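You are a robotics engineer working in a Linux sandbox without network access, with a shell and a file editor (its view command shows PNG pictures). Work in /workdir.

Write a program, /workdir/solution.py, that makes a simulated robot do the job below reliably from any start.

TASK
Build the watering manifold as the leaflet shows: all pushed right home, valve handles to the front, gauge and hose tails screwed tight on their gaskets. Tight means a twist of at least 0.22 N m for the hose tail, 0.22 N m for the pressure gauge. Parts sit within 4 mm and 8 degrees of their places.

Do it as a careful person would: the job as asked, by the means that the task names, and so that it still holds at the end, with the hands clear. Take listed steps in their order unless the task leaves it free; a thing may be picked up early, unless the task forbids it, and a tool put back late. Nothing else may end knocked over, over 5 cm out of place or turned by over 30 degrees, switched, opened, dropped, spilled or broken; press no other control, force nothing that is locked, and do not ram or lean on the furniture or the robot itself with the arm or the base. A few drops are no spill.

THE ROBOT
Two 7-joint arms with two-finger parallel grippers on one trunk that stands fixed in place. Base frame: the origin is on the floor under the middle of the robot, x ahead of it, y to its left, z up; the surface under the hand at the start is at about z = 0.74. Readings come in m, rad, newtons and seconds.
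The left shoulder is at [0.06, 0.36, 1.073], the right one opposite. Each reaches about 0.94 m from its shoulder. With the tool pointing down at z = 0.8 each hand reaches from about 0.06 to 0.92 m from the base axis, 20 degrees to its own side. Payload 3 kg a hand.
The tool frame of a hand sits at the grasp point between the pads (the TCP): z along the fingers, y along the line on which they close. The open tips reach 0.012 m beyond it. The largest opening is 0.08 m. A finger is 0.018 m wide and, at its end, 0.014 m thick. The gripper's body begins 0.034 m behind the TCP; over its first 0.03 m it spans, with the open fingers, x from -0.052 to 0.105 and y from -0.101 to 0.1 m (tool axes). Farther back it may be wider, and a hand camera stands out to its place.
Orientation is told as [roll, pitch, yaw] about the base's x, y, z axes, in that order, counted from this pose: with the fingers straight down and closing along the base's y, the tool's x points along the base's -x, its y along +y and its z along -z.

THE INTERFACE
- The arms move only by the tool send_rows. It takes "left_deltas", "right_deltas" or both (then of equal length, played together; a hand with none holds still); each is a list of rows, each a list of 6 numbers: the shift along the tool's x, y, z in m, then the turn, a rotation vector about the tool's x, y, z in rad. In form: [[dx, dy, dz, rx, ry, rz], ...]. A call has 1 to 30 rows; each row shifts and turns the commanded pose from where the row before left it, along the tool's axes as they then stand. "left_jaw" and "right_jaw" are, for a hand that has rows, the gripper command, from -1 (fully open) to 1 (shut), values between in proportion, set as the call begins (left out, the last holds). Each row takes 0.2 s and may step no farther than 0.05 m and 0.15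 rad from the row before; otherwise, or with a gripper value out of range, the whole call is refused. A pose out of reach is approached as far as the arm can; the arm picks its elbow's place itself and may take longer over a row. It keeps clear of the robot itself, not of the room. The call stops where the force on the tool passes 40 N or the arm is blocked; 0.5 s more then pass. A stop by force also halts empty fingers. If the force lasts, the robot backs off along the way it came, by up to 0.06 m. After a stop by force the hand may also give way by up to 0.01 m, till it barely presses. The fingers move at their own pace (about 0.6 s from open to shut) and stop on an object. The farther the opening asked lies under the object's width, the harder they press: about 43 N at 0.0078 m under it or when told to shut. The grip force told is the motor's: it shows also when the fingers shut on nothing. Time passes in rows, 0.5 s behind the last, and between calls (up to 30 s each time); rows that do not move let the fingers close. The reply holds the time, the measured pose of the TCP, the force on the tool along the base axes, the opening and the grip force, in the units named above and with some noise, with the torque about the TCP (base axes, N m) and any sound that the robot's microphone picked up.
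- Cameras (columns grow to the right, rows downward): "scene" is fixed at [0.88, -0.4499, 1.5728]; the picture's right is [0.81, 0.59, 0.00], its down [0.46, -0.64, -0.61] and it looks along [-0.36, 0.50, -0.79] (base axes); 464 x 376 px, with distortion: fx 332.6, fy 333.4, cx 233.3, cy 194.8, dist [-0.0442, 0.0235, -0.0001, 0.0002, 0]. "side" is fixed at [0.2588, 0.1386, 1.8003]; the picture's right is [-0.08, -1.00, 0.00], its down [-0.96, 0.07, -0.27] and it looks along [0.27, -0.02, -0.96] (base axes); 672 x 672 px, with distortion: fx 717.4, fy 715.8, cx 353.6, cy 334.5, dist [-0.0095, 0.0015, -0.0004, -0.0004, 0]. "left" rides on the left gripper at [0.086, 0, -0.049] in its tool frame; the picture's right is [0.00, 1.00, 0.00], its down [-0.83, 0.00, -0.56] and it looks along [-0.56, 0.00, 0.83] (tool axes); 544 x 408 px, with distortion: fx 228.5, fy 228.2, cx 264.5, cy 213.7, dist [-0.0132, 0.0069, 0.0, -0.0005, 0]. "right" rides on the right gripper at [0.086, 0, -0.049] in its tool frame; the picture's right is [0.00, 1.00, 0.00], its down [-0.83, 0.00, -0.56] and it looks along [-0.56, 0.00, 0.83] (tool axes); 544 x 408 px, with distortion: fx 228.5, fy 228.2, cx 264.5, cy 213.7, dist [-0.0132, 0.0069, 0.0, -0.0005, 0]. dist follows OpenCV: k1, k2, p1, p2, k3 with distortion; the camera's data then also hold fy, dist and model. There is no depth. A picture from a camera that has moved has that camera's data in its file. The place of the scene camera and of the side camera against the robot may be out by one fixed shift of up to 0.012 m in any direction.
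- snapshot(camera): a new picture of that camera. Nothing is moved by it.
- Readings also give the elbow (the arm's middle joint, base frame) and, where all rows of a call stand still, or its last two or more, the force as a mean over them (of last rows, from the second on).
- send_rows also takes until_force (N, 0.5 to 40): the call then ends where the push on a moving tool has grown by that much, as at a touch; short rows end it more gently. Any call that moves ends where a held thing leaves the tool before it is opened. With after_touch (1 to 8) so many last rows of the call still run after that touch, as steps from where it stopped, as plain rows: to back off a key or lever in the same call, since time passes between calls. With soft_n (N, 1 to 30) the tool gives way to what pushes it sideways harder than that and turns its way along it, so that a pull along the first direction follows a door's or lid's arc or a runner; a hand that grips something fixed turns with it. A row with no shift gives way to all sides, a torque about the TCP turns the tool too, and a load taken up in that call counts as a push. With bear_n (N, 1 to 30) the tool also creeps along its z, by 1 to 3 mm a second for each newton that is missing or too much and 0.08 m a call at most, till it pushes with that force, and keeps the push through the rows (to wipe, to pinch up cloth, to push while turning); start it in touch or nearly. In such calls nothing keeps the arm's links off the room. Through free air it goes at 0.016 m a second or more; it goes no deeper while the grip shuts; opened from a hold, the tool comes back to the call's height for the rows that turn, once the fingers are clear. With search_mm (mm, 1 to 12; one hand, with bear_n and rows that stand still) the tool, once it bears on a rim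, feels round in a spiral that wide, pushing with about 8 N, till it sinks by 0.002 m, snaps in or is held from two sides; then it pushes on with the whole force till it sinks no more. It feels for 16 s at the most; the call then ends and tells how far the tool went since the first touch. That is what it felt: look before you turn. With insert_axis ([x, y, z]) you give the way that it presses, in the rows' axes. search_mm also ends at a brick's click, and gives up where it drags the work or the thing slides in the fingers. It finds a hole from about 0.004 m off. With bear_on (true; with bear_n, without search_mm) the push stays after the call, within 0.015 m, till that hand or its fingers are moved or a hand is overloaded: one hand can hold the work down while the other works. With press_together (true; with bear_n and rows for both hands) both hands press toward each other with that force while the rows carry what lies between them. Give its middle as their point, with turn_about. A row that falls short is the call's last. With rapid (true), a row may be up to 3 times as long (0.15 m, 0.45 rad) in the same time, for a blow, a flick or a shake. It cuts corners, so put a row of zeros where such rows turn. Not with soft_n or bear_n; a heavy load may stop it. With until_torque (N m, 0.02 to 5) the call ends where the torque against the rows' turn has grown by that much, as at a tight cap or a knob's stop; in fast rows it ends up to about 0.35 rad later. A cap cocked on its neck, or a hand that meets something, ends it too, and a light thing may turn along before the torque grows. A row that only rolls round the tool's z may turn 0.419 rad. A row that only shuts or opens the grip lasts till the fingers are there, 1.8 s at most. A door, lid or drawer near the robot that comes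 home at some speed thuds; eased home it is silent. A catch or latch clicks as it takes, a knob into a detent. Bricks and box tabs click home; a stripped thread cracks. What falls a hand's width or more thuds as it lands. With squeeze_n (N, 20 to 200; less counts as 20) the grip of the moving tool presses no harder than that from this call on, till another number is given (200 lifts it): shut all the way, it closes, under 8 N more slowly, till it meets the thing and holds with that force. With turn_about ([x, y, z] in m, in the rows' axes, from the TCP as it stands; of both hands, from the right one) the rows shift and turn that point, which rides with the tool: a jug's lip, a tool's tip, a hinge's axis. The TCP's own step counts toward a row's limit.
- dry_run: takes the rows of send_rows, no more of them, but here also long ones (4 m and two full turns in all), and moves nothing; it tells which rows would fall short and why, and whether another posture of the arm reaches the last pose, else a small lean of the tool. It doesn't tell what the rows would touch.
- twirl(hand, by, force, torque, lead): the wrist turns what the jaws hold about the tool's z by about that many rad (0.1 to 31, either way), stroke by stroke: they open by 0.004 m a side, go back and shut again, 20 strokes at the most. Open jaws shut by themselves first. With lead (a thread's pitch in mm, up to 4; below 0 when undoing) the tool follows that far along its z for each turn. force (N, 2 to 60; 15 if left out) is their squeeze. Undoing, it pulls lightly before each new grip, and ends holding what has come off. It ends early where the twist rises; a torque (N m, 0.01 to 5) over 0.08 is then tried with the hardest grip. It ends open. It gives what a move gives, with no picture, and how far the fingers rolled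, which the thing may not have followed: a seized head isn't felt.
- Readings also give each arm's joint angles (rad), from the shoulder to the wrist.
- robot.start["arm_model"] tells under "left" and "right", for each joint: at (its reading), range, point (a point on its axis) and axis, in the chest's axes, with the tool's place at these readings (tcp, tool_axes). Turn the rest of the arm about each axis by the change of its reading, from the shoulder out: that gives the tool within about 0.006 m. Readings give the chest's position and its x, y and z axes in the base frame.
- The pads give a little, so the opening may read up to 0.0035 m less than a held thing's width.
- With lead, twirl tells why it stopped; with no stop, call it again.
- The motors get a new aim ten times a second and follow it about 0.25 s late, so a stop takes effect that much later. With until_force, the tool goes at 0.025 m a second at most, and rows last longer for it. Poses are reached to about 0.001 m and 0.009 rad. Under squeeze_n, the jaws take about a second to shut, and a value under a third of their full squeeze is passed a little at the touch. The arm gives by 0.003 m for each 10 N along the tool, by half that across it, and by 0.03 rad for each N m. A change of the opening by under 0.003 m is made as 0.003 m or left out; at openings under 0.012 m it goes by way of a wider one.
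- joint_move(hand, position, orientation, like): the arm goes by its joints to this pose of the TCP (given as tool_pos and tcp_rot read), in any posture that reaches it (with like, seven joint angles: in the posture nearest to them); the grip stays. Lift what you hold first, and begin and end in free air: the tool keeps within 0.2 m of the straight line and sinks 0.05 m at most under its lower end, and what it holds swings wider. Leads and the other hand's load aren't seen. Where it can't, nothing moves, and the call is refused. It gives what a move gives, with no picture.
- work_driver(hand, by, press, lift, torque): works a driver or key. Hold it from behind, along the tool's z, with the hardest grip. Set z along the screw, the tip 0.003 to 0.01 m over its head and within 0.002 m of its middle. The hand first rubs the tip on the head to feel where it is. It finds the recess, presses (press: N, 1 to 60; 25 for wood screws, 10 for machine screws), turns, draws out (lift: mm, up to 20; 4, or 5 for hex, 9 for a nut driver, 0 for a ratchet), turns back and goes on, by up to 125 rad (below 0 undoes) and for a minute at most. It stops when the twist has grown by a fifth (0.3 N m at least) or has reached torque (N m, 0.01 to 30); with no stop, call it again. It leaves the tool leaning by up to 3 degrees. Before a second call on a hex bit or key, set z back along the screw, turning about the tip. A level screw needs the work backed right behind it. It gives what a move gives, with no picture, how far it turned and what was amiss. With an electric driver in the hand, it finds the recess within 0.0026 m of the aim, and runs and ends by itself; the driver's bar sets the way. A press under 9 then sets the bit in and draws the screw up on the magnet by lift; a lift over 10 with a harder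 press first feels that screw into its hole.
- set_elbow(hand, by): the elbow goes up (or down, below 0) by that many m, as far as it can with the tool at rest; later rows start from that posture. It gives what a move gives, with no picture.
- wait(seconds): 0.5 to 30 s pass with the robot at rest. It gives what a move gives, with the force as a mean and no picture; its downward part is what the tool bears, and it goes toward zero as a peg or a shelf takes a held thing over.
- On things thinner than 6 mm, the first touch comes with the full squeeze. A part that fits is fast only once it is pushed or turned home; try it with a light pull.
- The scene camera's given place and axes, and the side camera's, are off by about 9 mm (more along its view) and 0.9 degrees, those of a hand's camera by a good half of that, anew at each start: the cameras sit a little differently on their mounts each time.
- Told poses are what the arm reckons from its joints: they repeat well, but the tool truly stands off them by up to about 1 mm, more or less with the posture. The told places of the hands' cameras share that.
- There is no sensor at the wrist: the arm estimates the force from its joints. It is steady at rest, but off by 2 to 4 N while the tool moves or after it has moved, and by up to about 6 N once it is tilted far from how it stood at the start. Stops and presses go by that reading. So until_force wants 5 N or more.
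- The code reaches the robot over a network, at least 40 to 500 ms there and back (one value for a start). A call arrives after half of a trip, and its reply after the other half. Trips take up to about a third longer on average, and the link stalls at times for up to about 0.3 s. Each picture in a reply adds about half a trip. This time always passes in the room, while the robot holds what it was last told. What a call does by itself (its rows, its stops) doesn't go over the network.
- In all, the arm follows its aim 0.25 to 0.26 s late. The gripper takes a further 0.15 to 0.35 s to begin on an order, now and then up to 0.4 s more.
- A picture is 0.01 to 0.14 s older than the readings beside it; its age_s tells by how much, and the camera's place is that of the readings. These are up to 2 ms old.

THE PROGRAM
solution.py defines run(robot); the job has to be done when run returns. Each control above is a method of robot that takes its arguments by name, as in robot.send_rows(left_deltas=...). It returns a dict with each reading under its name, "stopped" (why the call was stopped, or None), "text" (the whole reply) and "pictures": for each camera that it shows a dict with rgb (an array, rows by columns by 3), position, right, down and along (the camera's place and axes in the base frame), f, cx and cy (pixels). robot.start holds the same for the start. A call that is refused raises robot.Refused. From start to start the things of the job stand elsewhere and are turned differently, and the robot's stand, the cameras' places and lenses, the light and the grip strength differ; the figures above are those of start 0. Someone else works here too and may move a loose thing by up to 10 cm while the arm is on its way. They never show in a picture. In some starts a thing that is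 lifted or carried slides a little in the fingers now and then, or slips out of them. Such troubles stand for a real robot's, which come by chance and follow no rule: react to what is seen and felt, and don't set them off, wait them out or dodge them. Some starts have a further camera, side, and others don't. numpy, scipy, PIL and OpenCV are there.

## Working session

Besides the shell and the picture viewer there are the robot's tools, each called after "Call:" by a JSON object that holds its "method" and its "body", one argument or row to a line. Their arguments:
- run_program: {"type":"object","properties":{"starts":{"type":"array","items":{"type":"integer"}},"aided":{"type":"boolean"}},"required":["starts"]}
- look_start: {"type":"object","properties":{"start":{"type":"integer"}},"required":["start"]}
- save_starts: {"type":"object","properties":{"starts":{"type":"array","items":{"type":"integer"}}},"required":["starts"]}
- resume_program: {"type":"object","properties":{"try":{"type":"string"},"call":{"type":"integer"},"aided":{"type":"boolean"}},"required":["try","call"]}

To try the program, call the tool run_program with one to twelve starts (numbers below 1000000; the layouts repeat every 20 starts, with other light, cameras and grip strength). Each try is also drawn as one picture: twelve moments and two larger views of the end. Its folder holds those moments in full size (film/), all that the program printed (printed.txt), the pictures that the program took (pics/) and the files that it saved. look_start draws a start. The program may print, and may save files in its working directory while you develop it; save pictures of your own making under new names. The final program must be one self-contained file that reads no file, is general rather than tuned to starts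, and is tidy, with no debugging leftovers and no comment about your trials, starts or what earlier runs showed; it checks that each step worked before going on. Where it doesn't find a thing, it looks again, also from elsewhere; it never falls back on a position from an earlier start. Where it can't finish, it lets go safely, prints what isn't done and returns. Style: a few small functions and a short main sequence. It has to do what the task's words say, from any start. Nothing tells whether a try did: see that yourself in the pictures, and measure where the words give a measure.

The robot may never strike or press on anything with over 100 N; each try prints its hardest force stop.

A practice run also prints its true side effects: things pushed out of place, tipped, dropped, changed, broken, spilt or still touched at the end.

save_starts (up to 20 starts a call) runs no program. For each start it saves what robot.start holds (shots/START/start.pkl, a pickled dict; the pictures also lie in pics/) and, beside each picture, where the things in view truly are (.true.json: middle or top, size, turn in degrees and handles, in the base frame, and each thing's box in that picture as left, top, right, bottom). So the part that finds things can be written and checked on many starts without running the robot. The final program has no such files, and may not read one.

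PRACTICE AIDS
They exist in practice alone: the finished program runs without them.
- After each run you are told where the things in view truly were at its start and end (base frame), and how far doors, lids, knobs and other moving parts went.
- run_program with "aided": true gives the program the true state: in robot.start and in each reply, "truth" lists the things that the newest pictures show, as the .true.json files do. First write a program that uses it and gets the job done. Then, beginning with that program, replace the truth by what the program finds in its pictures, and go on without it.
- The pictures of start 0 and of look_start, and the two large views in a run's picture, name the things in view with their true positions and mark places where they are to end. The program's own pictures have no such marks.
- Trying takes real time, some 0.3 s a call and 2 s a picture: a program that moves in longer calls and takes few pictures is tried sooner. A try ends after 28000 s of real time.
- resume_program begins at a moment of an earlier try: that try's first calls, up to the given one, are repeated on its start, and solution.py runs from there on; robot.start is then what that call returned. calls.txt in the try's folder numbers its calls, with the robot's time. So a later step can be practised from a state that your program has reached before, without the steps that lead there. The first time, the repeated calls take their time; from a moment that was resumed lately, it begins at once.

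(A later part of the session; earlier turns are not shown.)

```bash
cd /workdir && cat src/d_arm.py src/e_find.py
```

```text
# ---------------------------------------------------------------- arms

DOWN = Pose(np.zeros(3), np.diag([-1.0, 1.0, -1.0]))
OPEN = 0.08


def hand(position, yaw=0.0, pitch=0.0):
    """A pose of the tool. Its fingers close level; a positive pitch lifts its camera."""
    return frame(*position, yaw, pitch) @ DOWN


def rotation_between(first, second):
    return Rotation.from_matrix(second @ np.swapaxes(first, -1, -2)).as_rotvec()


def apart(first, second):
    return np.linalg.norm(first.pos - second.pos) + 0.3 * np.linalg.norm(rotation_between(first.rot, second.rot))


class Linkage:
    """The kinematics of one arm, for many postures at once."""

    def __init__(self, model, chest):
        self.at, self.range = np.array(model['at']), np.array(model['range']).T
        self.points, self.axes = chest @ model['point'], unit(np.array(model['axis']) @ chest.rot.T)
        self.tool = chest @ Pose(np.array(model['tcp']), Rotation.from_matrix(np.transpose(model['tool_axes'])).as_matrix())

    def forward(self, angles):
        """The tool's position and rotation, and a point and the direction of each joint's axis."""
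        rot, shift, points, axes = np.tile(np.eye(3), (len(angles), 1, 1)), 0, [], []
        for point, axis, angle in zip(self.points, self.axes, (angles - self.at).T):
            points.append(rot @ point + shift)
            axes.append(rot @ axis)
            rot = rot @ turn(np.outer(angle, axis))
            shift = points[-1] - rot @ point
        return rot @ self.tool.pos + shift, rot @ self.tool.rot, np.stack(points, 1), np.stack(axes, 1)

    def solve(self, poses):
        """Joint angles, elbow up, for each pose, and their slack to the limits (below 0: out of reach)."""
        goal, facing = np.array([p.pos for p in poses]), np.array([p.rot for p in poses])
        wrist, middle = goal - 0.2 * facing[..., 2] - self.points[0], self.range.mean(0)
        angles, freedom = np.tile([0.0, 0.3, 0.0, 2.0, 0.0, 0.85, 0.0], (len(poses), 1)), np.arange(7) != 2
        angles[:, 0] = self.axes[0, 2] * np.arctan2(wrist[:, 1], wrist[:, 0])
        _, rot, _, axes = self.forward(angles)
        angles[:, 6] = (rotation_between(rot, facing) * axes[:, 6]).sum(1)
        for _ in range(20):
            position, rot, points, axes = self.forward(angles)
            error = np.c_[goal - position, 0.3 * rotation_between(rot, facing)]
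            rates = np.concatenate([np.cross(axes, position[:, None] - points), 0.3 * axes], -1) * freedom[:, None]
            push = np.linalg.solve(np.swapaxes(rates, 1, 2) @ rates + 1e-4 * np.eye(6), error[..., None])
            step = (rates @ push)[..., 0]
            angles = wrap(angles + step / np.maximum(np.abs(step).max(1, keepdims=True) / 0.3, 1) - middle) + middle
        slack = np.minimum(angles - self.range[0], self.range[1] - angles)
        slack[:, 3] = np.minimum(slack[:, 3], angles[:, 3] - 0.5)
        return angles, np.where(np.linalg.norm(error, axis=1) < 0.001, slack.min(1), -1)


class Arm:
    """One arm with its gripper and camera. The arms share one dict of the newest readings."""

    def __init__(self, robot, name, readings):
        self.robot, self.name, self.readings = robot, name, readings
        self.side, self.camera = (1 if name == 'left' else -1), Camera()
        chest = Pose(np.array(readings['chest position']), np.transpose(readings['chest axes']))
        self.linkage = Linkage(readings['arm_model'][name], chest)
        self.aim, self.load = self.pose, None  # the commanded pose, and the plan for the thing that is held

    def read(self, what):
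        return np.array(self.readings[f'{self.name}_{what}'])

    @property
    def pose(self):
        return Pose(self.read('tool_pos'), Rotation.from_euler('xyz', self.read('tcp_rot')).as_matrix()) @ DOWN

    def ask(self, control, **arguments):
        try:
            return getattr(self.robot, control)(**arguments)
        except self.robot.Refused as refusal:
            raise Trouble(f'{control} was refused: {refusal}') from refusal

    def call(self, control, **arguments):
        """Uses a control that leaves the tool at a pose of its own; returns why it stopped, if it did."""
        self.readings.update(self.ask(control, **arguments))
        self.aim = self.pose
        return self.readings['stopped'] or ''

    def rows(self, poses):
        steps = [a.inverse() @ b for a, b in zip([self.aim] + poses, poses)]
        return [np.r_[step.pos, Rotation.from_matrix(step.rot).as_rotvec()].tolist() for step in steps]

    def follow(self, poses, opening=None, **options):
        """Plays one row for each pose, and goes on if a held thing has only slid. Tells whether the tool got there."""
        if opening is not None:
            options[f'{self.name}_jaw'] = float(np.clip(1 - 2 * opening / OPEN, -1, 1))
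        slides = 0
        while poses:
            part, poses = poses[:30], poses[30:]
            stopped = self.call('send_rows', **{f'{self.name}_deltas': self.rows(part)}, **options)
            if 'left the tool' in stopped and self.read('width') > 0.02 and slides < 5:
                poses, slides = part[np.argmin([apart(self.aim, pose) for pose in part]):] + poses, slides + 1
                continue
            shift, twist = self.aim.pos - part[-1].pos, rotation_between(part[-1].rot, self.aim.rot)
            if stopped or np.linalg.norm(shift) > 0.004 or np.linalg.norm(twist) > 0.04:
                return False
            self.aim = Pose(part[-1].pos + shift / 2, turn(twist / 2) @ part[-1].rot)
        return True

    def try_move(self, goal, pace=0.04, **options):
        """Goes straight to goal, by at most pace a row."""
        shift, twist = goal.pos - self.aim.pos, rotation_between(self.aim.rot, goal.rot)
        count = int(max(np.linalg.norm(shift) / pace, np.linalg.norm(twist) / 0.13)) + 1
        return self.follow([Pose(self.aim.pos + shift * part, turn(twist * part) @ self.aim.rot)
                            for part in np.arange(1, count + 1) / count], **options)

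    def move(self, goal, pace=0.04, **options):
        if not self.try_move(goal, pace, **options):
            raise Trouble(f'the {self.name} hand did not get there: {self.readings["stopped"] or "it fell short"}')

    def settle(self, goal, within=0.0004):
        """Corrects the position till it is as close as asked."""
        self.move(goal, 0.01)
        for _ in range(8):
            if np.linalg.norm(self.pose.pos - goal.pos) > within:
                self.move(goal)

    def jaws(self, opening, **options):
        self.follow([self.aim], opening, **options)
        return float(self.read('width'))

    def route(self, goal):
        """A path to goal that the joints can follow, and the posture, elbow up, in which it ends."""
        (posture,), _ = self.linkage.solve([goal])
        positions, rots, _, _ = self.linkage.forward(np.linspace(self.read('joint angles'), posture, 200))
        positions[:, 2] = np.linspace(self.aim.pos[2], goal.pos[2], 200)
        turns = np.linalg.norm(rotation_between(rots[:-1], rots[1:]), axis=1)
        rows = np.cumsum(np.maximum(np.linalg.norm(np.diff(positions, axis=0), axis=1) / 0.035, turns / 0.11))
        inner = [Pose(positions[k], rots[k]) for k in np.searchsorted(rows, np.arange(1, rows[-1]))]
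        return [self.aim, *inner, goal], posture

    def swing(self, path, posture, opening=None):
        """Follows a route through free air; where the arm gets tangled, it ends the way by its joints."""
        if self.follow(path[1:], opening) and np.abs(self.read('joint angles') - posture).max() < 0.9:
            return
        if self.readings['stopped']:
            raise Trouble(f'the {self.name} hand was stopped on its way: {self.readings["stopped"]}')
        goal = path[-1]
        self.try_move(self.aim.raised(1.08))
        self.call('joint_move', hand=self.name, position=goal.raised(1.08).pos.tolist(), like=posture.tolist(),
                  orientation=Rotation.from_matrix(goal.rot @ DOWN.rot).as_euler('xyz').tolist())
        self.move(goal)

    def reaches(self, path):
        """Asks the robot whether the tool can go straight from pose to pose."""
        return 'short' not in self.ask('dry_run', **{f'{self.name}_deltas': self.rows(path)})['text']

    def look(self):
        picture = self.ask('snapshot', camera=self.name)['pictures'][self.name]
        return View(picture, self.camera, self.pose, float(self.read('width')))
# ---------------------------------------------------------------- finding things

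@dataclass(eq=False)
class Thing:
    name: str
    pose: Pose
    fitted: bool = False

    @property
    def shape(self):
        return SHAPES[self.name]

    @property
    def middle(self):
        return self.pose @ self.shape.inside.mean(0)

    @property
    def skin(self):
        return self.pose @ self.shape.skin

    @property
    def mounted(self):
        """Whether it is on the manifold, finished or not."""
        return self.pose.pos[2] > TABLE + 0.033


class Evidence:
    """For each small cell of the space over the table: how much of each paint the views see in it."""
    CELL, LOW, COUNT, RIM = 0.004, np.array([0.16, -0.6, TABLE + 0.002]), (200, 330, 21), 70

    def __init__(self, views):
        self.ground = self.LOW + np.moveaxis(np.indices((*self.COUNT[:2], 1)), 0, -1)[:, :, 0] * self.CELL
        layers = []
        for level in range(self.COUNT[2]):
            points, seen, count = self.ground + UP * level * self.CELL, 0, 0.3
            for view in views:
                pixels = view.project(points)
                shown = view.sample(view.open_view(), pixels)[..., None]
                seen, count = seen + shown * view.sample(view.paints(), pixels), count + shown
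            layers.append(np.moveaxis(seen / count, -1, 0))
        self.paint = np.pad(np.stack(layers, 1), [(0, 0), (0, 0), (self.RIM,) * 2, (self.RIM,) * 2])
        self.paint[HUES['table']] = np.minimum(self.paint[HUES['table']] / 0.3, 1)  # a few views tell that a cell is empty

    def empty(self):
        return self.paint[HUES['table'], :, self.RIM:-self.RIM, self.RIM:-self.RIM] > 0.5

    def mean(self, points, colours):
        """The mean of those paints at those points, for each shift of the points over the table."""
        cells = np.round((points - UP * self.LOW[2]) / self.CELL).astype(int) + [self.RIM, self.RIM, 0]
        kept = (points[:, 2] > TABLE) & (cells[:, 2] < self.COUNT[2])
        return sum(self.paint[colour, z, x:x + self.COUNT[0], y:y + self.COUNT[1]]
                   for (x, y, z), colour in zip(cells[kept], colours[kept])) / kept.sum()

    def scores(self, shape, pose):
        own, beside = [self.mean(pose @ points, shape.colours(points)) for points in (shape.inside, shape.around)]
        hollow, free = [self.mean(pose @ points, np.full(len(points), HUES['table']))
                        for points in (shape.inside, shape.around)]
        return own - 0.4 * beside + 0.5 * (free - hollow)

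    def candidates(self, name, poses, others):
        """Likely places for such a thing that are clear of the others, with their scores, the best first."""
        scores = np.array([self.scores(SHAPES[name], pose) - 0.1 * (pose.axis[2] < 0.9) for pose in poses])
        tilts = np.array([round(pose.axis[2], 2) for pose in poses])
        for _ in range(200):
            choice, *cell = np.unravel_index(scores.argmax(), scores.shape)
            spot, score = self.ground[tuple(cell)], scores.max()
            if score < 0.3:
                return
            thing = Thing(name, poses[choice].moved(spot * [1, 1, 0]))
            scores[np.ix_(tilts == tilts[choice], *[range(max(k - 3, 0), min(k + 4, n)) for k, n in zip(cell, self.COUNT)])] = 0
            if not any(overlap(thing, other) for other in others):
                yield score, thing


def overlap(thing, other):
    return np.mean(other.shape.distance(other.pose.inverse() @ thing.pose @ thing.shape.inside) < 0.001) > 0.08


def likeness(thing, views):
    """The share of a thing's place that has the thing's colours in the views."""
    points, shares = thing.pose @ thing.shape.inside, []
    for view in views:
        paints = view.sample(view.paints(), view.project(points))
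        shares += list(paints[np.arange(len(points)), thing.shape.colours(thing.shape.inside)][view.shows(points)])
    return np.mean(shares) if shares else 0.0


def resting_poses(name):
    """The ways in which a part may rest on the table with its middle over the origin, upright first."""
    shape, yaws = SHAPES[name], np.arange(12) * np.pi / 6
    poses = [frame(yaw=yaw) for yaw in (yaws if 'valve' in name else [0])]
    for tilt, roll in LYING.get(name.split()[-1], []):
        poses += [frame(yaw=yaw, pitch=deg(tilt)) @ frame(yaw=deg(roll)) for yaw in (yaws if tilt < 180 else [0])]
    return [grounded(shape, pose.moved(-(pose @ shape.inside.mean(0)))) for pose in poses]


def grounded(shape, pose):
    return pose.moved(UP * (TABLE - (pose @ shape.edges[:, :3])[:, 2].min()))


def nudged(pose, values):
    """The pose after a shift and a turn about its own origin, in base axes."""
    return Pose(pose.pos + values[:3], turn(values[3:]) @ pose.rot)


def calibrate(arm, views, things):
    """Finds how the arm's camera sits on its mount, and with it the true places of things that stand on the table."""
    def place(values):
        arm.camera.mount = values[:6]
        return [nudged(thing.pose, np.r_[x, y, 0, 0, 0, yaw]) for thing, (x, y, yaw) in zip(things, values[6:].reshape(-1, 3))]

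    spread = np.r_[[0.01] * 3, [0.006] * 3, [0.008, 0.008, 0.04] * len(things)]
    values, met = fit_edges(views, [thing.shape for thing in things], place, np.r_[arm.camera.mount, 0 * spread[6:]],
                            spread, (14, 11, 8, 6, 4, 3, 2, 1.5, 1.5))
    for thing, pose in zip(things, place(values)):
        thing.pose = pose
    return met


def refine(thing, views, reaches=(4, 3, 2, 1.5), spread=(0.004, 0.004, 0, 0, 0, 0.3)):
    """Lays a thing on the edges in the views that show it best. Returns the share of its contours that was met."""
    def place(values):
        return [Pose(middle + values[:3], turn(values[3:])) @ thing.pose.moved(-middle)]

    upright = thing.pose.axis[2] > 0.9
    middle = thing.pose.pos if upright else thing.middle
    spread = np.multiply(spread, [1, 1, 1, 1, 1, thing.name.endswith(('valve', 'strip')) or not upright])
    views = sorted(views, key=lambda view: np.linalg.norm(view.pose.pos - middle) + (not view.shows(thing.middle[None])[0]))[:6]
    values, met = fit_edges(views, [thing.shape], place, np.zeros(6), spread, reaches)
    thing.pose = place(values)[0]
    return met
```

```bash
cd /workdir && cat src/f_bench.py src/g_plan.py
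```

```text
# ---------------------------------------------------------------- the table and what stands on it

# The parts in the leaflet's order, each with its place on the manifold.
LEAFLET = [('stop end', frame(y=-0.194, z=0.036, yaw=deg(-90), pitch=deg(90))),
           *[('riser', frame(y=y, z=0.055)) for y in SOCKETS],
           *[(name, frame(y=y, z=0.101, yaw=np.pi))
             for name, y in zip(('red valve', 'blue valve', 'yellow valve', 'adaptor'), SOCKETS)],
           *[('gasket', frame(y=y, z=z)) for y, z in zip(SOCKETS, (0.165, 0.165, 0.165, 0.139))],
           *[('hose tail', frame(y=y, z=0.1665)) for y in SOCKETS[:3]],
           ('gauge', frame(y=SOCKETS[3], z=0.1405))]


class Bench:
    """The two arms and what is known about the table: its fixtures, the parts, and clutter that is in the way."""

    def __init__(self, robot):
        readings = dict(robot.start)
        self.arms = [Arm(robot, name, readings) for name in ('left', 'right')]
        self.fixtures, self.parts, self.surveys, self.calibrated = [], [], 0, False
        self.clutter = self.spots = np.zeros((0, 3))

    def other(self, arm):
        return self.arms[arm is self.arms[0]]

    def loose(self, name=None):
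        return [part for part in self.parts if not part.fitted and name in (None, part.name)]

    def points(self, without=()):
        """Points on everything that a hand could touch."""
        return np.vstack([self.clutter] + [thing.skin for thing in self.fixtures + self.parts if thing not in without])

    def find_fixtures(self, evidence, known=()):
        """Finds the manifold, unless it is known, and the strip of pegs, roughly."""
        found = list(known)
        for name, yaws in (('manifold', range(-20, 21, 2)), ('peg strip', range(-90, 90, 4)))[len(found):]:
            _, thing = next(evidence.candidates(name, [frame(z=TABLE, yaw=deg(yaw)) for yaw in yaws], found), (0, None))
            if thing is None:
                raise Trouble(f'the {name} is not in sight')
            found.append(thing)
        self.fixtures = found

    def find_parts(self, evidence, views):
        """Finds the parts that are not fitted yet: gaskets on their pegs, then bright parts, then dull ones."""
        self.parts = [part for part in self.parts if part.mounted]
        rings = [Thing('gasket', self.fixtures[1].pose @ peg) for peg in PEGS]
        self.parts += [ring for ring in rings if darkness(ring, views) > 0.4]
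        wanted = [name for name, _ in LEAFLET]
        for part in self.parts:
            if part.name in wanted:
                wanted.remove(part.name)
        for dull in (False, True):
            rated = [(score + refine(thing, views), thing)
                     for name in sorted(set(wanted)) if dull == (name in ('adaptor', 'stop end', 'gasket'))
                     for score, thing in itertools.islice(
                         evidence.candidates(name, resting_poses(name), self.fixtures + self.parts), wanted.count(name) + 2)]
            for rating, thing in sorted(rated, key=lambda pair: -pair[0]):
                if rating > 1 and thing.name in wanted and not any(overlap(thing, part) for part in self.parts):
                    wanted.remove(thing.name)
                    self.parts.append(thing)

    def map_table(self, evidence):
        """Notes the spots of bare table. Whatever else hides the table is clutter, as tall as a leaning leaflet."""
        ground, empty = evidence.ground, evidence.empty()
        _, patches = cv2.connectedComponents(empty[0].astype(np.uint8))
        bare = patches == np.bincount(patches[empty[0]]).argmax()
        self.spots, self.clutter = ground[distance_transform_edt(bare) * evidence.CELL > 0.05][::7], np.zeros((0, 3))
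        known = cKDTree(self.points()[:, :2]).query(ground[..., :2], distance_upper_bound=0.03)[0] < 1
        hidden = np.maximum.accumulate(bare, axis=0) & ~bare & ~known
        hidden = cv2.morphologyEx(hidden.astype(np.uint8), cv2.MORPH_OPEN, np.ones((5, 5)))
        slope = 0.05 + 1.8 * cv2.dilate(np.cumsum(hidden, axis=0) * evidence.CELL, np.ones((1, 21)))
        heights = hidden * np.where(empty.any(0), empty.argmax(0) * evidence.CELL + 0.01, np.minimum(slope, 0.28))
        shell = [(heights > z) & (cv2.erode(heights, np.ones((7, 7))) < z + 0.012) for z in np.arange(24) * 0.012]
        self.clutter = np.vstack([ground[::3, ::3][layer[::3, ::3]] + UP * k * 0.012 for k, layer in enumerate(shell)])


def darkness(ring, views):
    """How much darker a gasket's place is than the wood beside it, in the median view."""
    angles = np.arange(24) * np.pi / 12
    circle = np.c_[np.cos(angles), np.sin(angles), 0 * angles]
    shares = []
    for view in views:
        if view.shows(ring.pose @ (circle * 0.02)).all():
            own, peg = [np.median(view.sample(view.rgb, view.project(ring.pose @ (circle * radius + UP * 0.001))))
                        for radius in (0.015, 0.006)]
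            shares.append(1 - own / max(peg, 1))
    return np.median(shares) if shares else 0
# ---------------------------------------------------------------- planning

@dataclass
class Kind:
    """How a part is handled: where over its foot it is gripped, its width there, and how far it goes on."""
    height: float
    width: float
    depth: float


KINDS = {'end': Kind(0.022, 0.032, 0.022), 'riser': Kind(0.058, 0.026, 0.0275), 'valve': Kind(0.05, 0.04, 0.024),
         'adaptor': Kind(0.028, 0.036, 0.024), 'gasket': Kind(0.003, 0.034, 0.014), 'tail': Kind(0.018, 0.034, 0.0105),
         'gauge': Kind(0.046, 0.05, 0.0105)}
PITCHES = deg([0, -15, 15, -27, 27, 42, 55])
SPINS = [frame(yaw=yaw) for yaw in deg(np.arange(0, 360, 15))]
PLAY = 0.016  # by this much the jaws are wider than a part when they come and go
TOUCH = 0.0022  # a smaller gap counts as touching
SHIFT_COST = 5


def kind(name):
    return KINDS[name.split()[-1]]


@dataclass
class Plan:
    """An arm takes a thing by a grip (the tool in the thing's frame) and brings it to a goal."""
    cost: float
    arm: Arm
    thing: Thing
    grip: Pose
    goal: Pose
    seeming: np.ndarray = None  # how far off the thing seemed in the hand's camera just after it was gripped

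    def seat(self, out=0.0):
        """The pose of the tool when the thing is that far from its goal."""
        return (self.goal @ self.grip).moved(way_out(self.goal) * out)

    def gap(self):
        """How far the held thing still is from its goal."""
        return (self.arm.pose.pos - self.seat().pos) @ way_out(self.goal)

    def poses(self):
        return way_in(self.thing.pose @ self.grip, UP) + way_in(self.seat(), way_out(self.goal))


def way_out(goal):
    return goal.axis if goal.pos[2] > TABLE + 0.033 else UP


def way_in(pose, way):
    """The poses on the way to a pose, the last first: from above, and then against that way."""
    return [pose.moved(way * out + UP * up) for out, up in ((0, 0), (0.02, 0), (0.045, 0), (0.045, 0.04), (0.045, 0.08))]


def lowest(pose, boxes):
    return (pose @ corners(boxes))[:, 2].min() - TABLE


def clearance(poses, boxes, *clouds):
    """For each pose of the tool and each cloud of points: how far the tool's boxes stay from it, up to 2 cm."""
    points, owners = np.vstack(clouds), np.repeat(np.arange(len(clouds)), [len(cloud) for cloud in clouds])
    low, high = boxes[:, 0].min(0) - 0.02, boxes[:, 1].max(0) + 0.02
    gaps = np.full((len(poses), len(clouds)), 0.02)
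    for pose, row in zip(poses, gaps):
        local = pose.inverse() @ points
        near = np.flatnonzero((local[:, 0] > low[0]) & (local[:, 0] < high[0]))
        near = near[((local[near] > low) & (local[near] < high)).all(1)]
        beyond = np.maximum(boxes[:, None, 0] - local[near], local[near] - boxes[:, None, 1])
        np.minimum.at(row, owners[near], beyond.max(-1).min(0))
    return gaps


def crowding(gaps):
    """The cost of such gaps: the first is that to what is fixed, the others are to parts that could be shifted."""
    if gaps[0] < TOUCH:
        return np.inf
    return SHIFT_COST * np.sum(gaps < TOUCH) + 3 * max(1 - gaps[gaps >= TOUCH].min() / 0.012, 0) ** 2


def costs(arm, poses, way, boxes, clouds):
    """How awkward each pose is for the arm, when it comes in against that way; infinite where it can't."""
    keys = np.round([np.r_[pose.pos * 10, pose.rot.ravel()] for pose in poses], 2) + 0.0
    _, first, back = np.unique(keys, axis=0, return_index=True, return_inverse=True)
    poses, cost = [poses[k] for k in first], np.full(len(first), np.inf)
    angles, slack = arm.linkage.solve(poses)
    slack = np.minimum(slack, arm.linkage.solve([pose.moved(way * 0.04 + UP * 0.06) for pose in poses])[1])
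    elbow_room = cKDTree(np.vstack(clouds)).query(arm.linkage.forward(angles)[2][:, 5])[0]
    clouds = [cloud[np.linalg.norm(cloud - poses[0].pos, axis=1) < 0.36] for cloud in clouds]
    for k in np.flatnonzero((slack > 0.04) & (elbow_room > 0.075)):
        if lowest(poses[k], boxes) > 0.001:
            cost[k] = (crowding(clearance(way_in(poses[k], way), boxes, *clouds).min(0)) + np.pi - poses[k].tilt
                       + 0.1 * abs(angles[k, 6]) + 2 * max(1 - slack[k] / 0.4, 0) ** 2)
    return cost[back.ravel()]


def grips(thing, pitches):
    """The ways to take a thing: poses of the tool in the thing's frame."""
    point, axis = thing.pose @ (UP * kind(thing.name).height), thing.pose.axis
    if abs(axis[2]) < 0.9:
        yaws = np.arctan2(axis[1], axis[0]) + deg([0, 180])
    elif 'valve' in thing.name:
        yaws = thing.pose.yaw + deg([-30, -15, 0, 15, 30, 150, 165, 180, 195, 210])
    else:
        yaws = thing.pose.yaw + deg(np.arange(0, 360, 30 if thing.name == 'gasket' else 15))
    levels = [0.002 - lowest(hand([0, 0, 0], 0, pitch), hand_boxes(OPEN)) for pitch in pitches]
    return [thing.pose.inverse() @ hand(point, yaw, pitch).raised(level)
            for yaw in yaws for pitch, level in zip(pitches, levels)]


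def best_plan(bench, arms, things, goals, pitches=PITCHES, limit=np.inf):
    """The least awkward way to bring one of the things to one of the goals, or None if it costs more than limit."""
    best = None
    for choice in (pitches[:1], pitches[1:]):
        for arm, thing in itertools.product(arms, things) if len(choice) else ():
            options, boxes = grips(thing, choice), hand_boxes(kind(thing.name).width + PLAY)
            others = [part for part in bench.loose() if part is not thing]
            skins = [part.skin for part in others]
            taking = costs(arm, [thing.pose @ grip for grip in options], UP, boxes, [bench.points(others), *skins])
            usable = np.flatnonzero(taking < limit)
            if len(usable):
                placing = costs(arm, [goal @ options[k] for k in usable for goal in goals], way_out(goals[0]), boxes,
                                [bench.points(bench.loose()), *skins])
                total = taking[usable, None] + placing.reshape(len(usable), -1)
                k, goal = np.unravel_index(total.argmin(), total.shape)
                if total.min() < limit:
                    best, limit = Plan(total.min(), arm, thing, options[usable[k]], goals[goal]), total.min()
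        if limit < 1.3:
            break
    return best


def blockers(bench, poses, opening, but=None):
    """The loose parts that the hand would touch at those poses."""
    return [part for part in bench.loose()
            if part is not but and clearance(poses, hand_boxes(opening), part.skin).min() < TOUCH]


def free_spots(bench, thing, busy):
    """A few spots with room around them, off the busy poses of a hand, by preference in reach of both arms."""
    spots = bench.spots[:, :2]
    room = cKDTree(np.vstack([bench.points()] + [pose @ corners(hand_boxes(OPEN)) for pose in busy])[:, :2]).query(spots)[0]
    reach = np.array([np.linalg.norm(spots - arm.linkage.points[0, :2], axis=1) for arm in bench.arms])
    merit = np.minimum(room, 0.1) - 0.4 * np.maximum(reach.max(0) - 0.74, 0) - 0.4 * np.maximum(0.36 - reach.min(0), 0)
    merit = np.where(room > 0.05, merit - 0.02 * np.linalg.norm(spots - thing.middle[:2], axis=1), -np.inf)
    for _ in range(4):
        best = spots[merit.argmax()]
        if np.isfinite(merit.max()):
            yield np.r_[best, 0]
        merit[np.linalg.norm(spots - best, axis=1) < 0.1] = -np.inf


def plan_aside(bench, thing, busy=()):
    """A plan for putting a thing on a free spot, as nearly upright as the hand can turn it; None if there is none."""
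    centred = thing.pose.moved(-thing.middle)
    hinge = unit(np.cross(centred.axis + X * 1e-6, UP))
    swings = [centred.tilt] + [swing for swing in deg([87, 76, 0]) if swing < centred.tilt - 0.01]
    for swing, spot in itertools.product(swings, list(free_spots(bench, thing, busy))):
        turned = grounded(thing.shape, Pose(spot * 0, turn(hinge * swing)) @ centred)
        plan = best_plan(bench, bench.arms, [thing], [(spin @ turned).moved(spot + UP * 0.001) for spin in SPINS],
                         limit=SHIFT_COST)
        if plan:
            return plan
    return None


def holding_width(stem):
    return 0.036 if 'valve' in stem.name else 0.046


def hold_path(bench, arm, stem, nut):
    """The way on which an arm, camera down, comes to hold a valve by its handle or the adaptor by its foot.

    It stays under the other hand, which twirls the nut. Returns the cost and the poses; these are None if there is no way.
    """
    front, boxes = bench.fixtures[0].pose.yaw, hand_boxes(holding_width(stem))
    if 'valve' in stem.name:
        point, yaws = frame(*stem.pose.pos, front) @ (-0.0355, 0, 0.0175), (0, 10, -10)
    else:
        point, yaws = stem.pose @ (0, 0, 0.006), (15, 25, 35, 45, 60, 75, 90)
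    tool = nut.pose @ hand(UP * kind(nut.name).height)
    twirling = [tool @ (np.hypot(*np.abs(box[:, :2]).max(0)) * part * spin.rot[0] + UP * box[1, 2])
                for box in hand_boxes(kind(nut.name).width + 0.008) for part in (0.6, 0.8, 1) for spin in SPINS]
    clouds = [np.vstack([bench.points(bench.loose()), nut.skin, twirling])] + [part.skin for part in bench.loose()]
    options = []
    for yaw, pitch in itertools.product(yaws, (-62, -66, -70, -74, -77)):
        hold = hand(point, front + deg(yaw), deg(pitch))
        path = [hold.moved(-hold.axis * (0.008 + out)) for out in (0.11, 0.07, 0.035, 0.015, 0)]
        options.append((crowding(clearance(path, boxes, *clouds).min(0)) + abs(yaw) / 200, path))
    for cost, path in sorted(options, key=lambda option: option[0]):
        path = [hand(path[0].pos + [-0.02, 0.15 * arm.side, 0.08], front, deg(-30))] + path
        if np.isfinite(cost) and arm.reaches(path):
            return cost, path
    return np.inf, None
```

```bash
cd /workdir && cat src/h_look.py
```

```text
# ---------------------------------------------------------------- getting about and looking

# Where the left hand looks from (x, y, yaw, pitch); the right one mirrors it.
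OUTLOOKS = ((0.4, 0.42, 0, 0.35), (0.62, 0.4, 0, 0.55), (0.7, 0.26, -1.3, 0.55), (0.62, 0.1, 0, 0.55), (0.4, 0.14, 0, 0.35))
CAMERA_AT, CAMERA_ALONG = np.array([0.086, 0, -0.049]), np.array([-0.56, 0, 0.83])
NEAR, FAR = (4, 3, 2, 1.5), (16, 12, 8, 5, 3, 2, 1.5)  # how far, in pixels, edges are sought in each round of a fit


def cross(bench, arm, goal, opening=None):
    """Takes the hand up, across and down to goal, no higher than it takes to stay clear of everything."""
    path, posture = arm.route(goal)
    reach = 0.06 if arm.load else 0.012
    boxes = np.vstack([hand_boxes(OPEN), [[(-reach, -0.06, -0.034), (reach, 0.06, reach)]]])
    points = bench.points(without=[arm.load.thing] if arm.load else [])
    for level in np.arange(0.84, 1.1, 0.02):
        raised = [pose.raised(level) for pose in path]
        if min(lowest(pose, boxes) for pose in raised) > 0.085 and clearance(raised, boxes, points).min() > 0.015:
            break
    if level > arm.aim.pos[2]:
        arm.move(raised[0])
    arm.swing(raised, posture, opening)
    if level > goal.pos[2]:
        arm.move(goal)


def park(bench, arm):
    goal = hand([0.33, 0.56 * arm.side, 1.08])
    if np.linalg.norm(arm.aim.pos - goal.pos) > 0.02:
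        cross(bench, arm, goal)


def travel(bench, arm, goal, opening=None):
    park(bench, bench.other(arm))
    cross(bench, arm, goal, opening)


def look_from(bench, arm, choices):
    """For each list of poses, a view from the first one that is in easy reach and clear."""
    views = []
    for poses in choices:
        good = (arm.linkage.solve(poses)[1] > 0.15) & (clearance(poses, hand_boxes(OPEN), bench.points())[:, 0] > 0.015)
        if good.any():
            travel(bench, arm, poses[good.argmax()], OPEN)
            views.append(arm.look())
    return views


def aimed(point, yaw, pitch, distance):
    """The pose of the tool in which its camera looks at a point."""
    tool = hand([0, 0, 0], yaw, pitch)
    return tool.moved(point - tool @ (CAMERA_AT + distance * CAMERA_ALONG))


def learn_camera(bench, arm):
    """Looks at the manifold and the strip from several sides to learn how the camera sits. Returns the views."""
    middle, views = bench.fixtures[1].pose.pos + [0.04, 0, 0.02], []
    for further in (0, 0.03, 0.06):
        views += look_from(bench, arm, [
            [aimed(middle + Y * aside * arm.side, yaw * less * arm.side, pitch, 0.21 + further)
             for aside in (0, 0.05, 0.1, 0.15) for less in (1, 0.8)]
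            for yaw, pitch in ((1, 0), (0, 0), (0, 0.6), (-1.3, 0.15), (-2.6, 0.3))])
        if calibrate(arm, views, bench.fixtures) > 0.55:
            return views
        arm.camera.mount = np.zeros(6)
        bench.find_fixtures(Evidence(views))
    raise Trouble(f'the {arm.name} camera does not show the manifold as it should be')


def survey(bench):
    """Looks over the whole table, each time from somewhat other places, and takes stock."""
    views, shift = [], (0, 0.4, -0.4)[bench.surveys % 3]
    bench.surveys += 1
    for arm in bench.arms:
        own = look_from(bench, arm, [[hand([x, y * arm.side, 1.04], (yaw + more) * arm.side, pitch) for more in (shift, 0)]
                                     for x, y, yaw, pitch in OUTLOOKS])
        arm.camera.learn_green(own)
        views += own
    evidence = Evidence(views)
    if bench.calibrated:
        bench.find_fixtures(evidence, known=bench.fixtures[:1])
        refine(bench.fixtures[1], views, FAR)
    else:
        bench.find_fixtures(evidence)
        bench.map_table(evidence)
        for arm in reversed(bench.arms):
            views += learn_camera(bench, arm)
        evidence, bench.calibrated = Evidence(views), True
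    bench.find_parts(evidence, views)
    bench.map_table(evidence)


def check_unmoved(bench, view):
    """Makes sure that the view shows no bare table where a loose part is thought to be."""
    for part in bench.loose():
        points = part.pose @ part.shape.inside
        points = points[view.shows(points) & (np.linalg.norm(points - view.pose.pos, axis=1) < 0.3)]
        if len(points) > 40 and view.sample(view.paints(), view.project(points))[:, HUES['table']].mean() > 0.5:
            raise Trouble(f'the {part.name} is not where it was')


def locate(thing, views, spread):
    """Lays a thing on its edges in the views, seeking further off if they are not where they were expected."""
    expected = thing.pose
    for reaches in (NEAR, FAR):
        if refine(thing, views, reaches, spread) > 0.35:
            return
        thing.pose = expected
    raise Trouble(f'the {thing.name} is not seen where it should be')


def sighting(name, home, views):
    """Such a part as the views show it on its stem, however far on and however turned; None if it is not there."""
    yaws = deg(np.arange(0, 360, 20)) if 'valve' in name else [0]
    guesses = [Thing(name, home @ frame(z=out, yaw=yaw)) for out in np.arange(0, kind(name).depth + 0.002, 0.004) for yaw in yaws]
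    guesses = sorted(guesses, key=lambda guess: -likeness(guess, views))[:4] + [Thing(name, home)]
    spread = np.r_[0.001 + 0.002 * np.abs(home.axis), 0.03, 0.03, 0.15]
    ratings = [(refine(guess, views, NEAR, spread), likeness(guess, views)) for guess in guesses]
    best = np.argmax(np.sum(ratings, axis=1))
    return guesses[best] if min(ratings[best]) > 0.3 else None


def seek_on_stem(bench, name, home):
    """Looks from two sides whether such a part has stayed on its stem, and if so notes it."""
    bench.parts = [part for part in bench.parts if part.fitted or not part.mounted]
    bench.parts.append(Thing(name, home))
    arm = bench.arms[int(home.pos[1] < 0)]
    views = look_from(bench, arm, [[aimed(home.pos + UP * 0.02, yaw * less, 0.15, distance)
                                    for distance in (0.2, 0.23, 0.27) for less in (1, 0.6)] for yaw in (-0.7, 0.7)])
    bench.parts[-1:] = filter(None, [sighting(name, home, views)])


def in_hand(view, plan, values, wider=1):
    """Fits the held thing to a view: its shift along the tool's x and z, its pitch and its spin, and the share met."""
    loose = plan.thing.name != 'gasket'
    spread = wider * np.array([0.002 if loose else 0.0002, 0.002, 0.04, 0.1 * ('valve' in plan.thing.name)])
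    return fit_edges([view], [plan.thing.shape], lambda values: [view.tool @ slid(plan.grip, values).inverse()],
                     values, spread, NEAR if wider == 1 else FAR)


def slid(grip, values):
    x, z, pitch, spin = values
    return frame(yaw=-spin) @ grip @ frame(x, 0, z, pitch=pitch).inverse()


def check_grip(view, plan):
    """Makes sure that the thing is still held, and corrects the grip if it has slid since it was taken."""
    (near, kept), (far, met) = [in_hand(view, plan, plan.seeming, wider) for wider in (1, 4)]
    if max(kept, met) < 0.3:
        plan.arm.load = plan.arm.load if plan.arm.read('grip_force') > 10 else None
        raise Trouble(f'the {plan.thing.name} is not seen in the fingers')
    change = (far if met > kept + 0.08 else near) - plan.seeming
    if np.abs(change / [0.002, 0.002, 0.04, 0.04]).max() > 1:
        plan.grip = slid(plan.grip, change)
```

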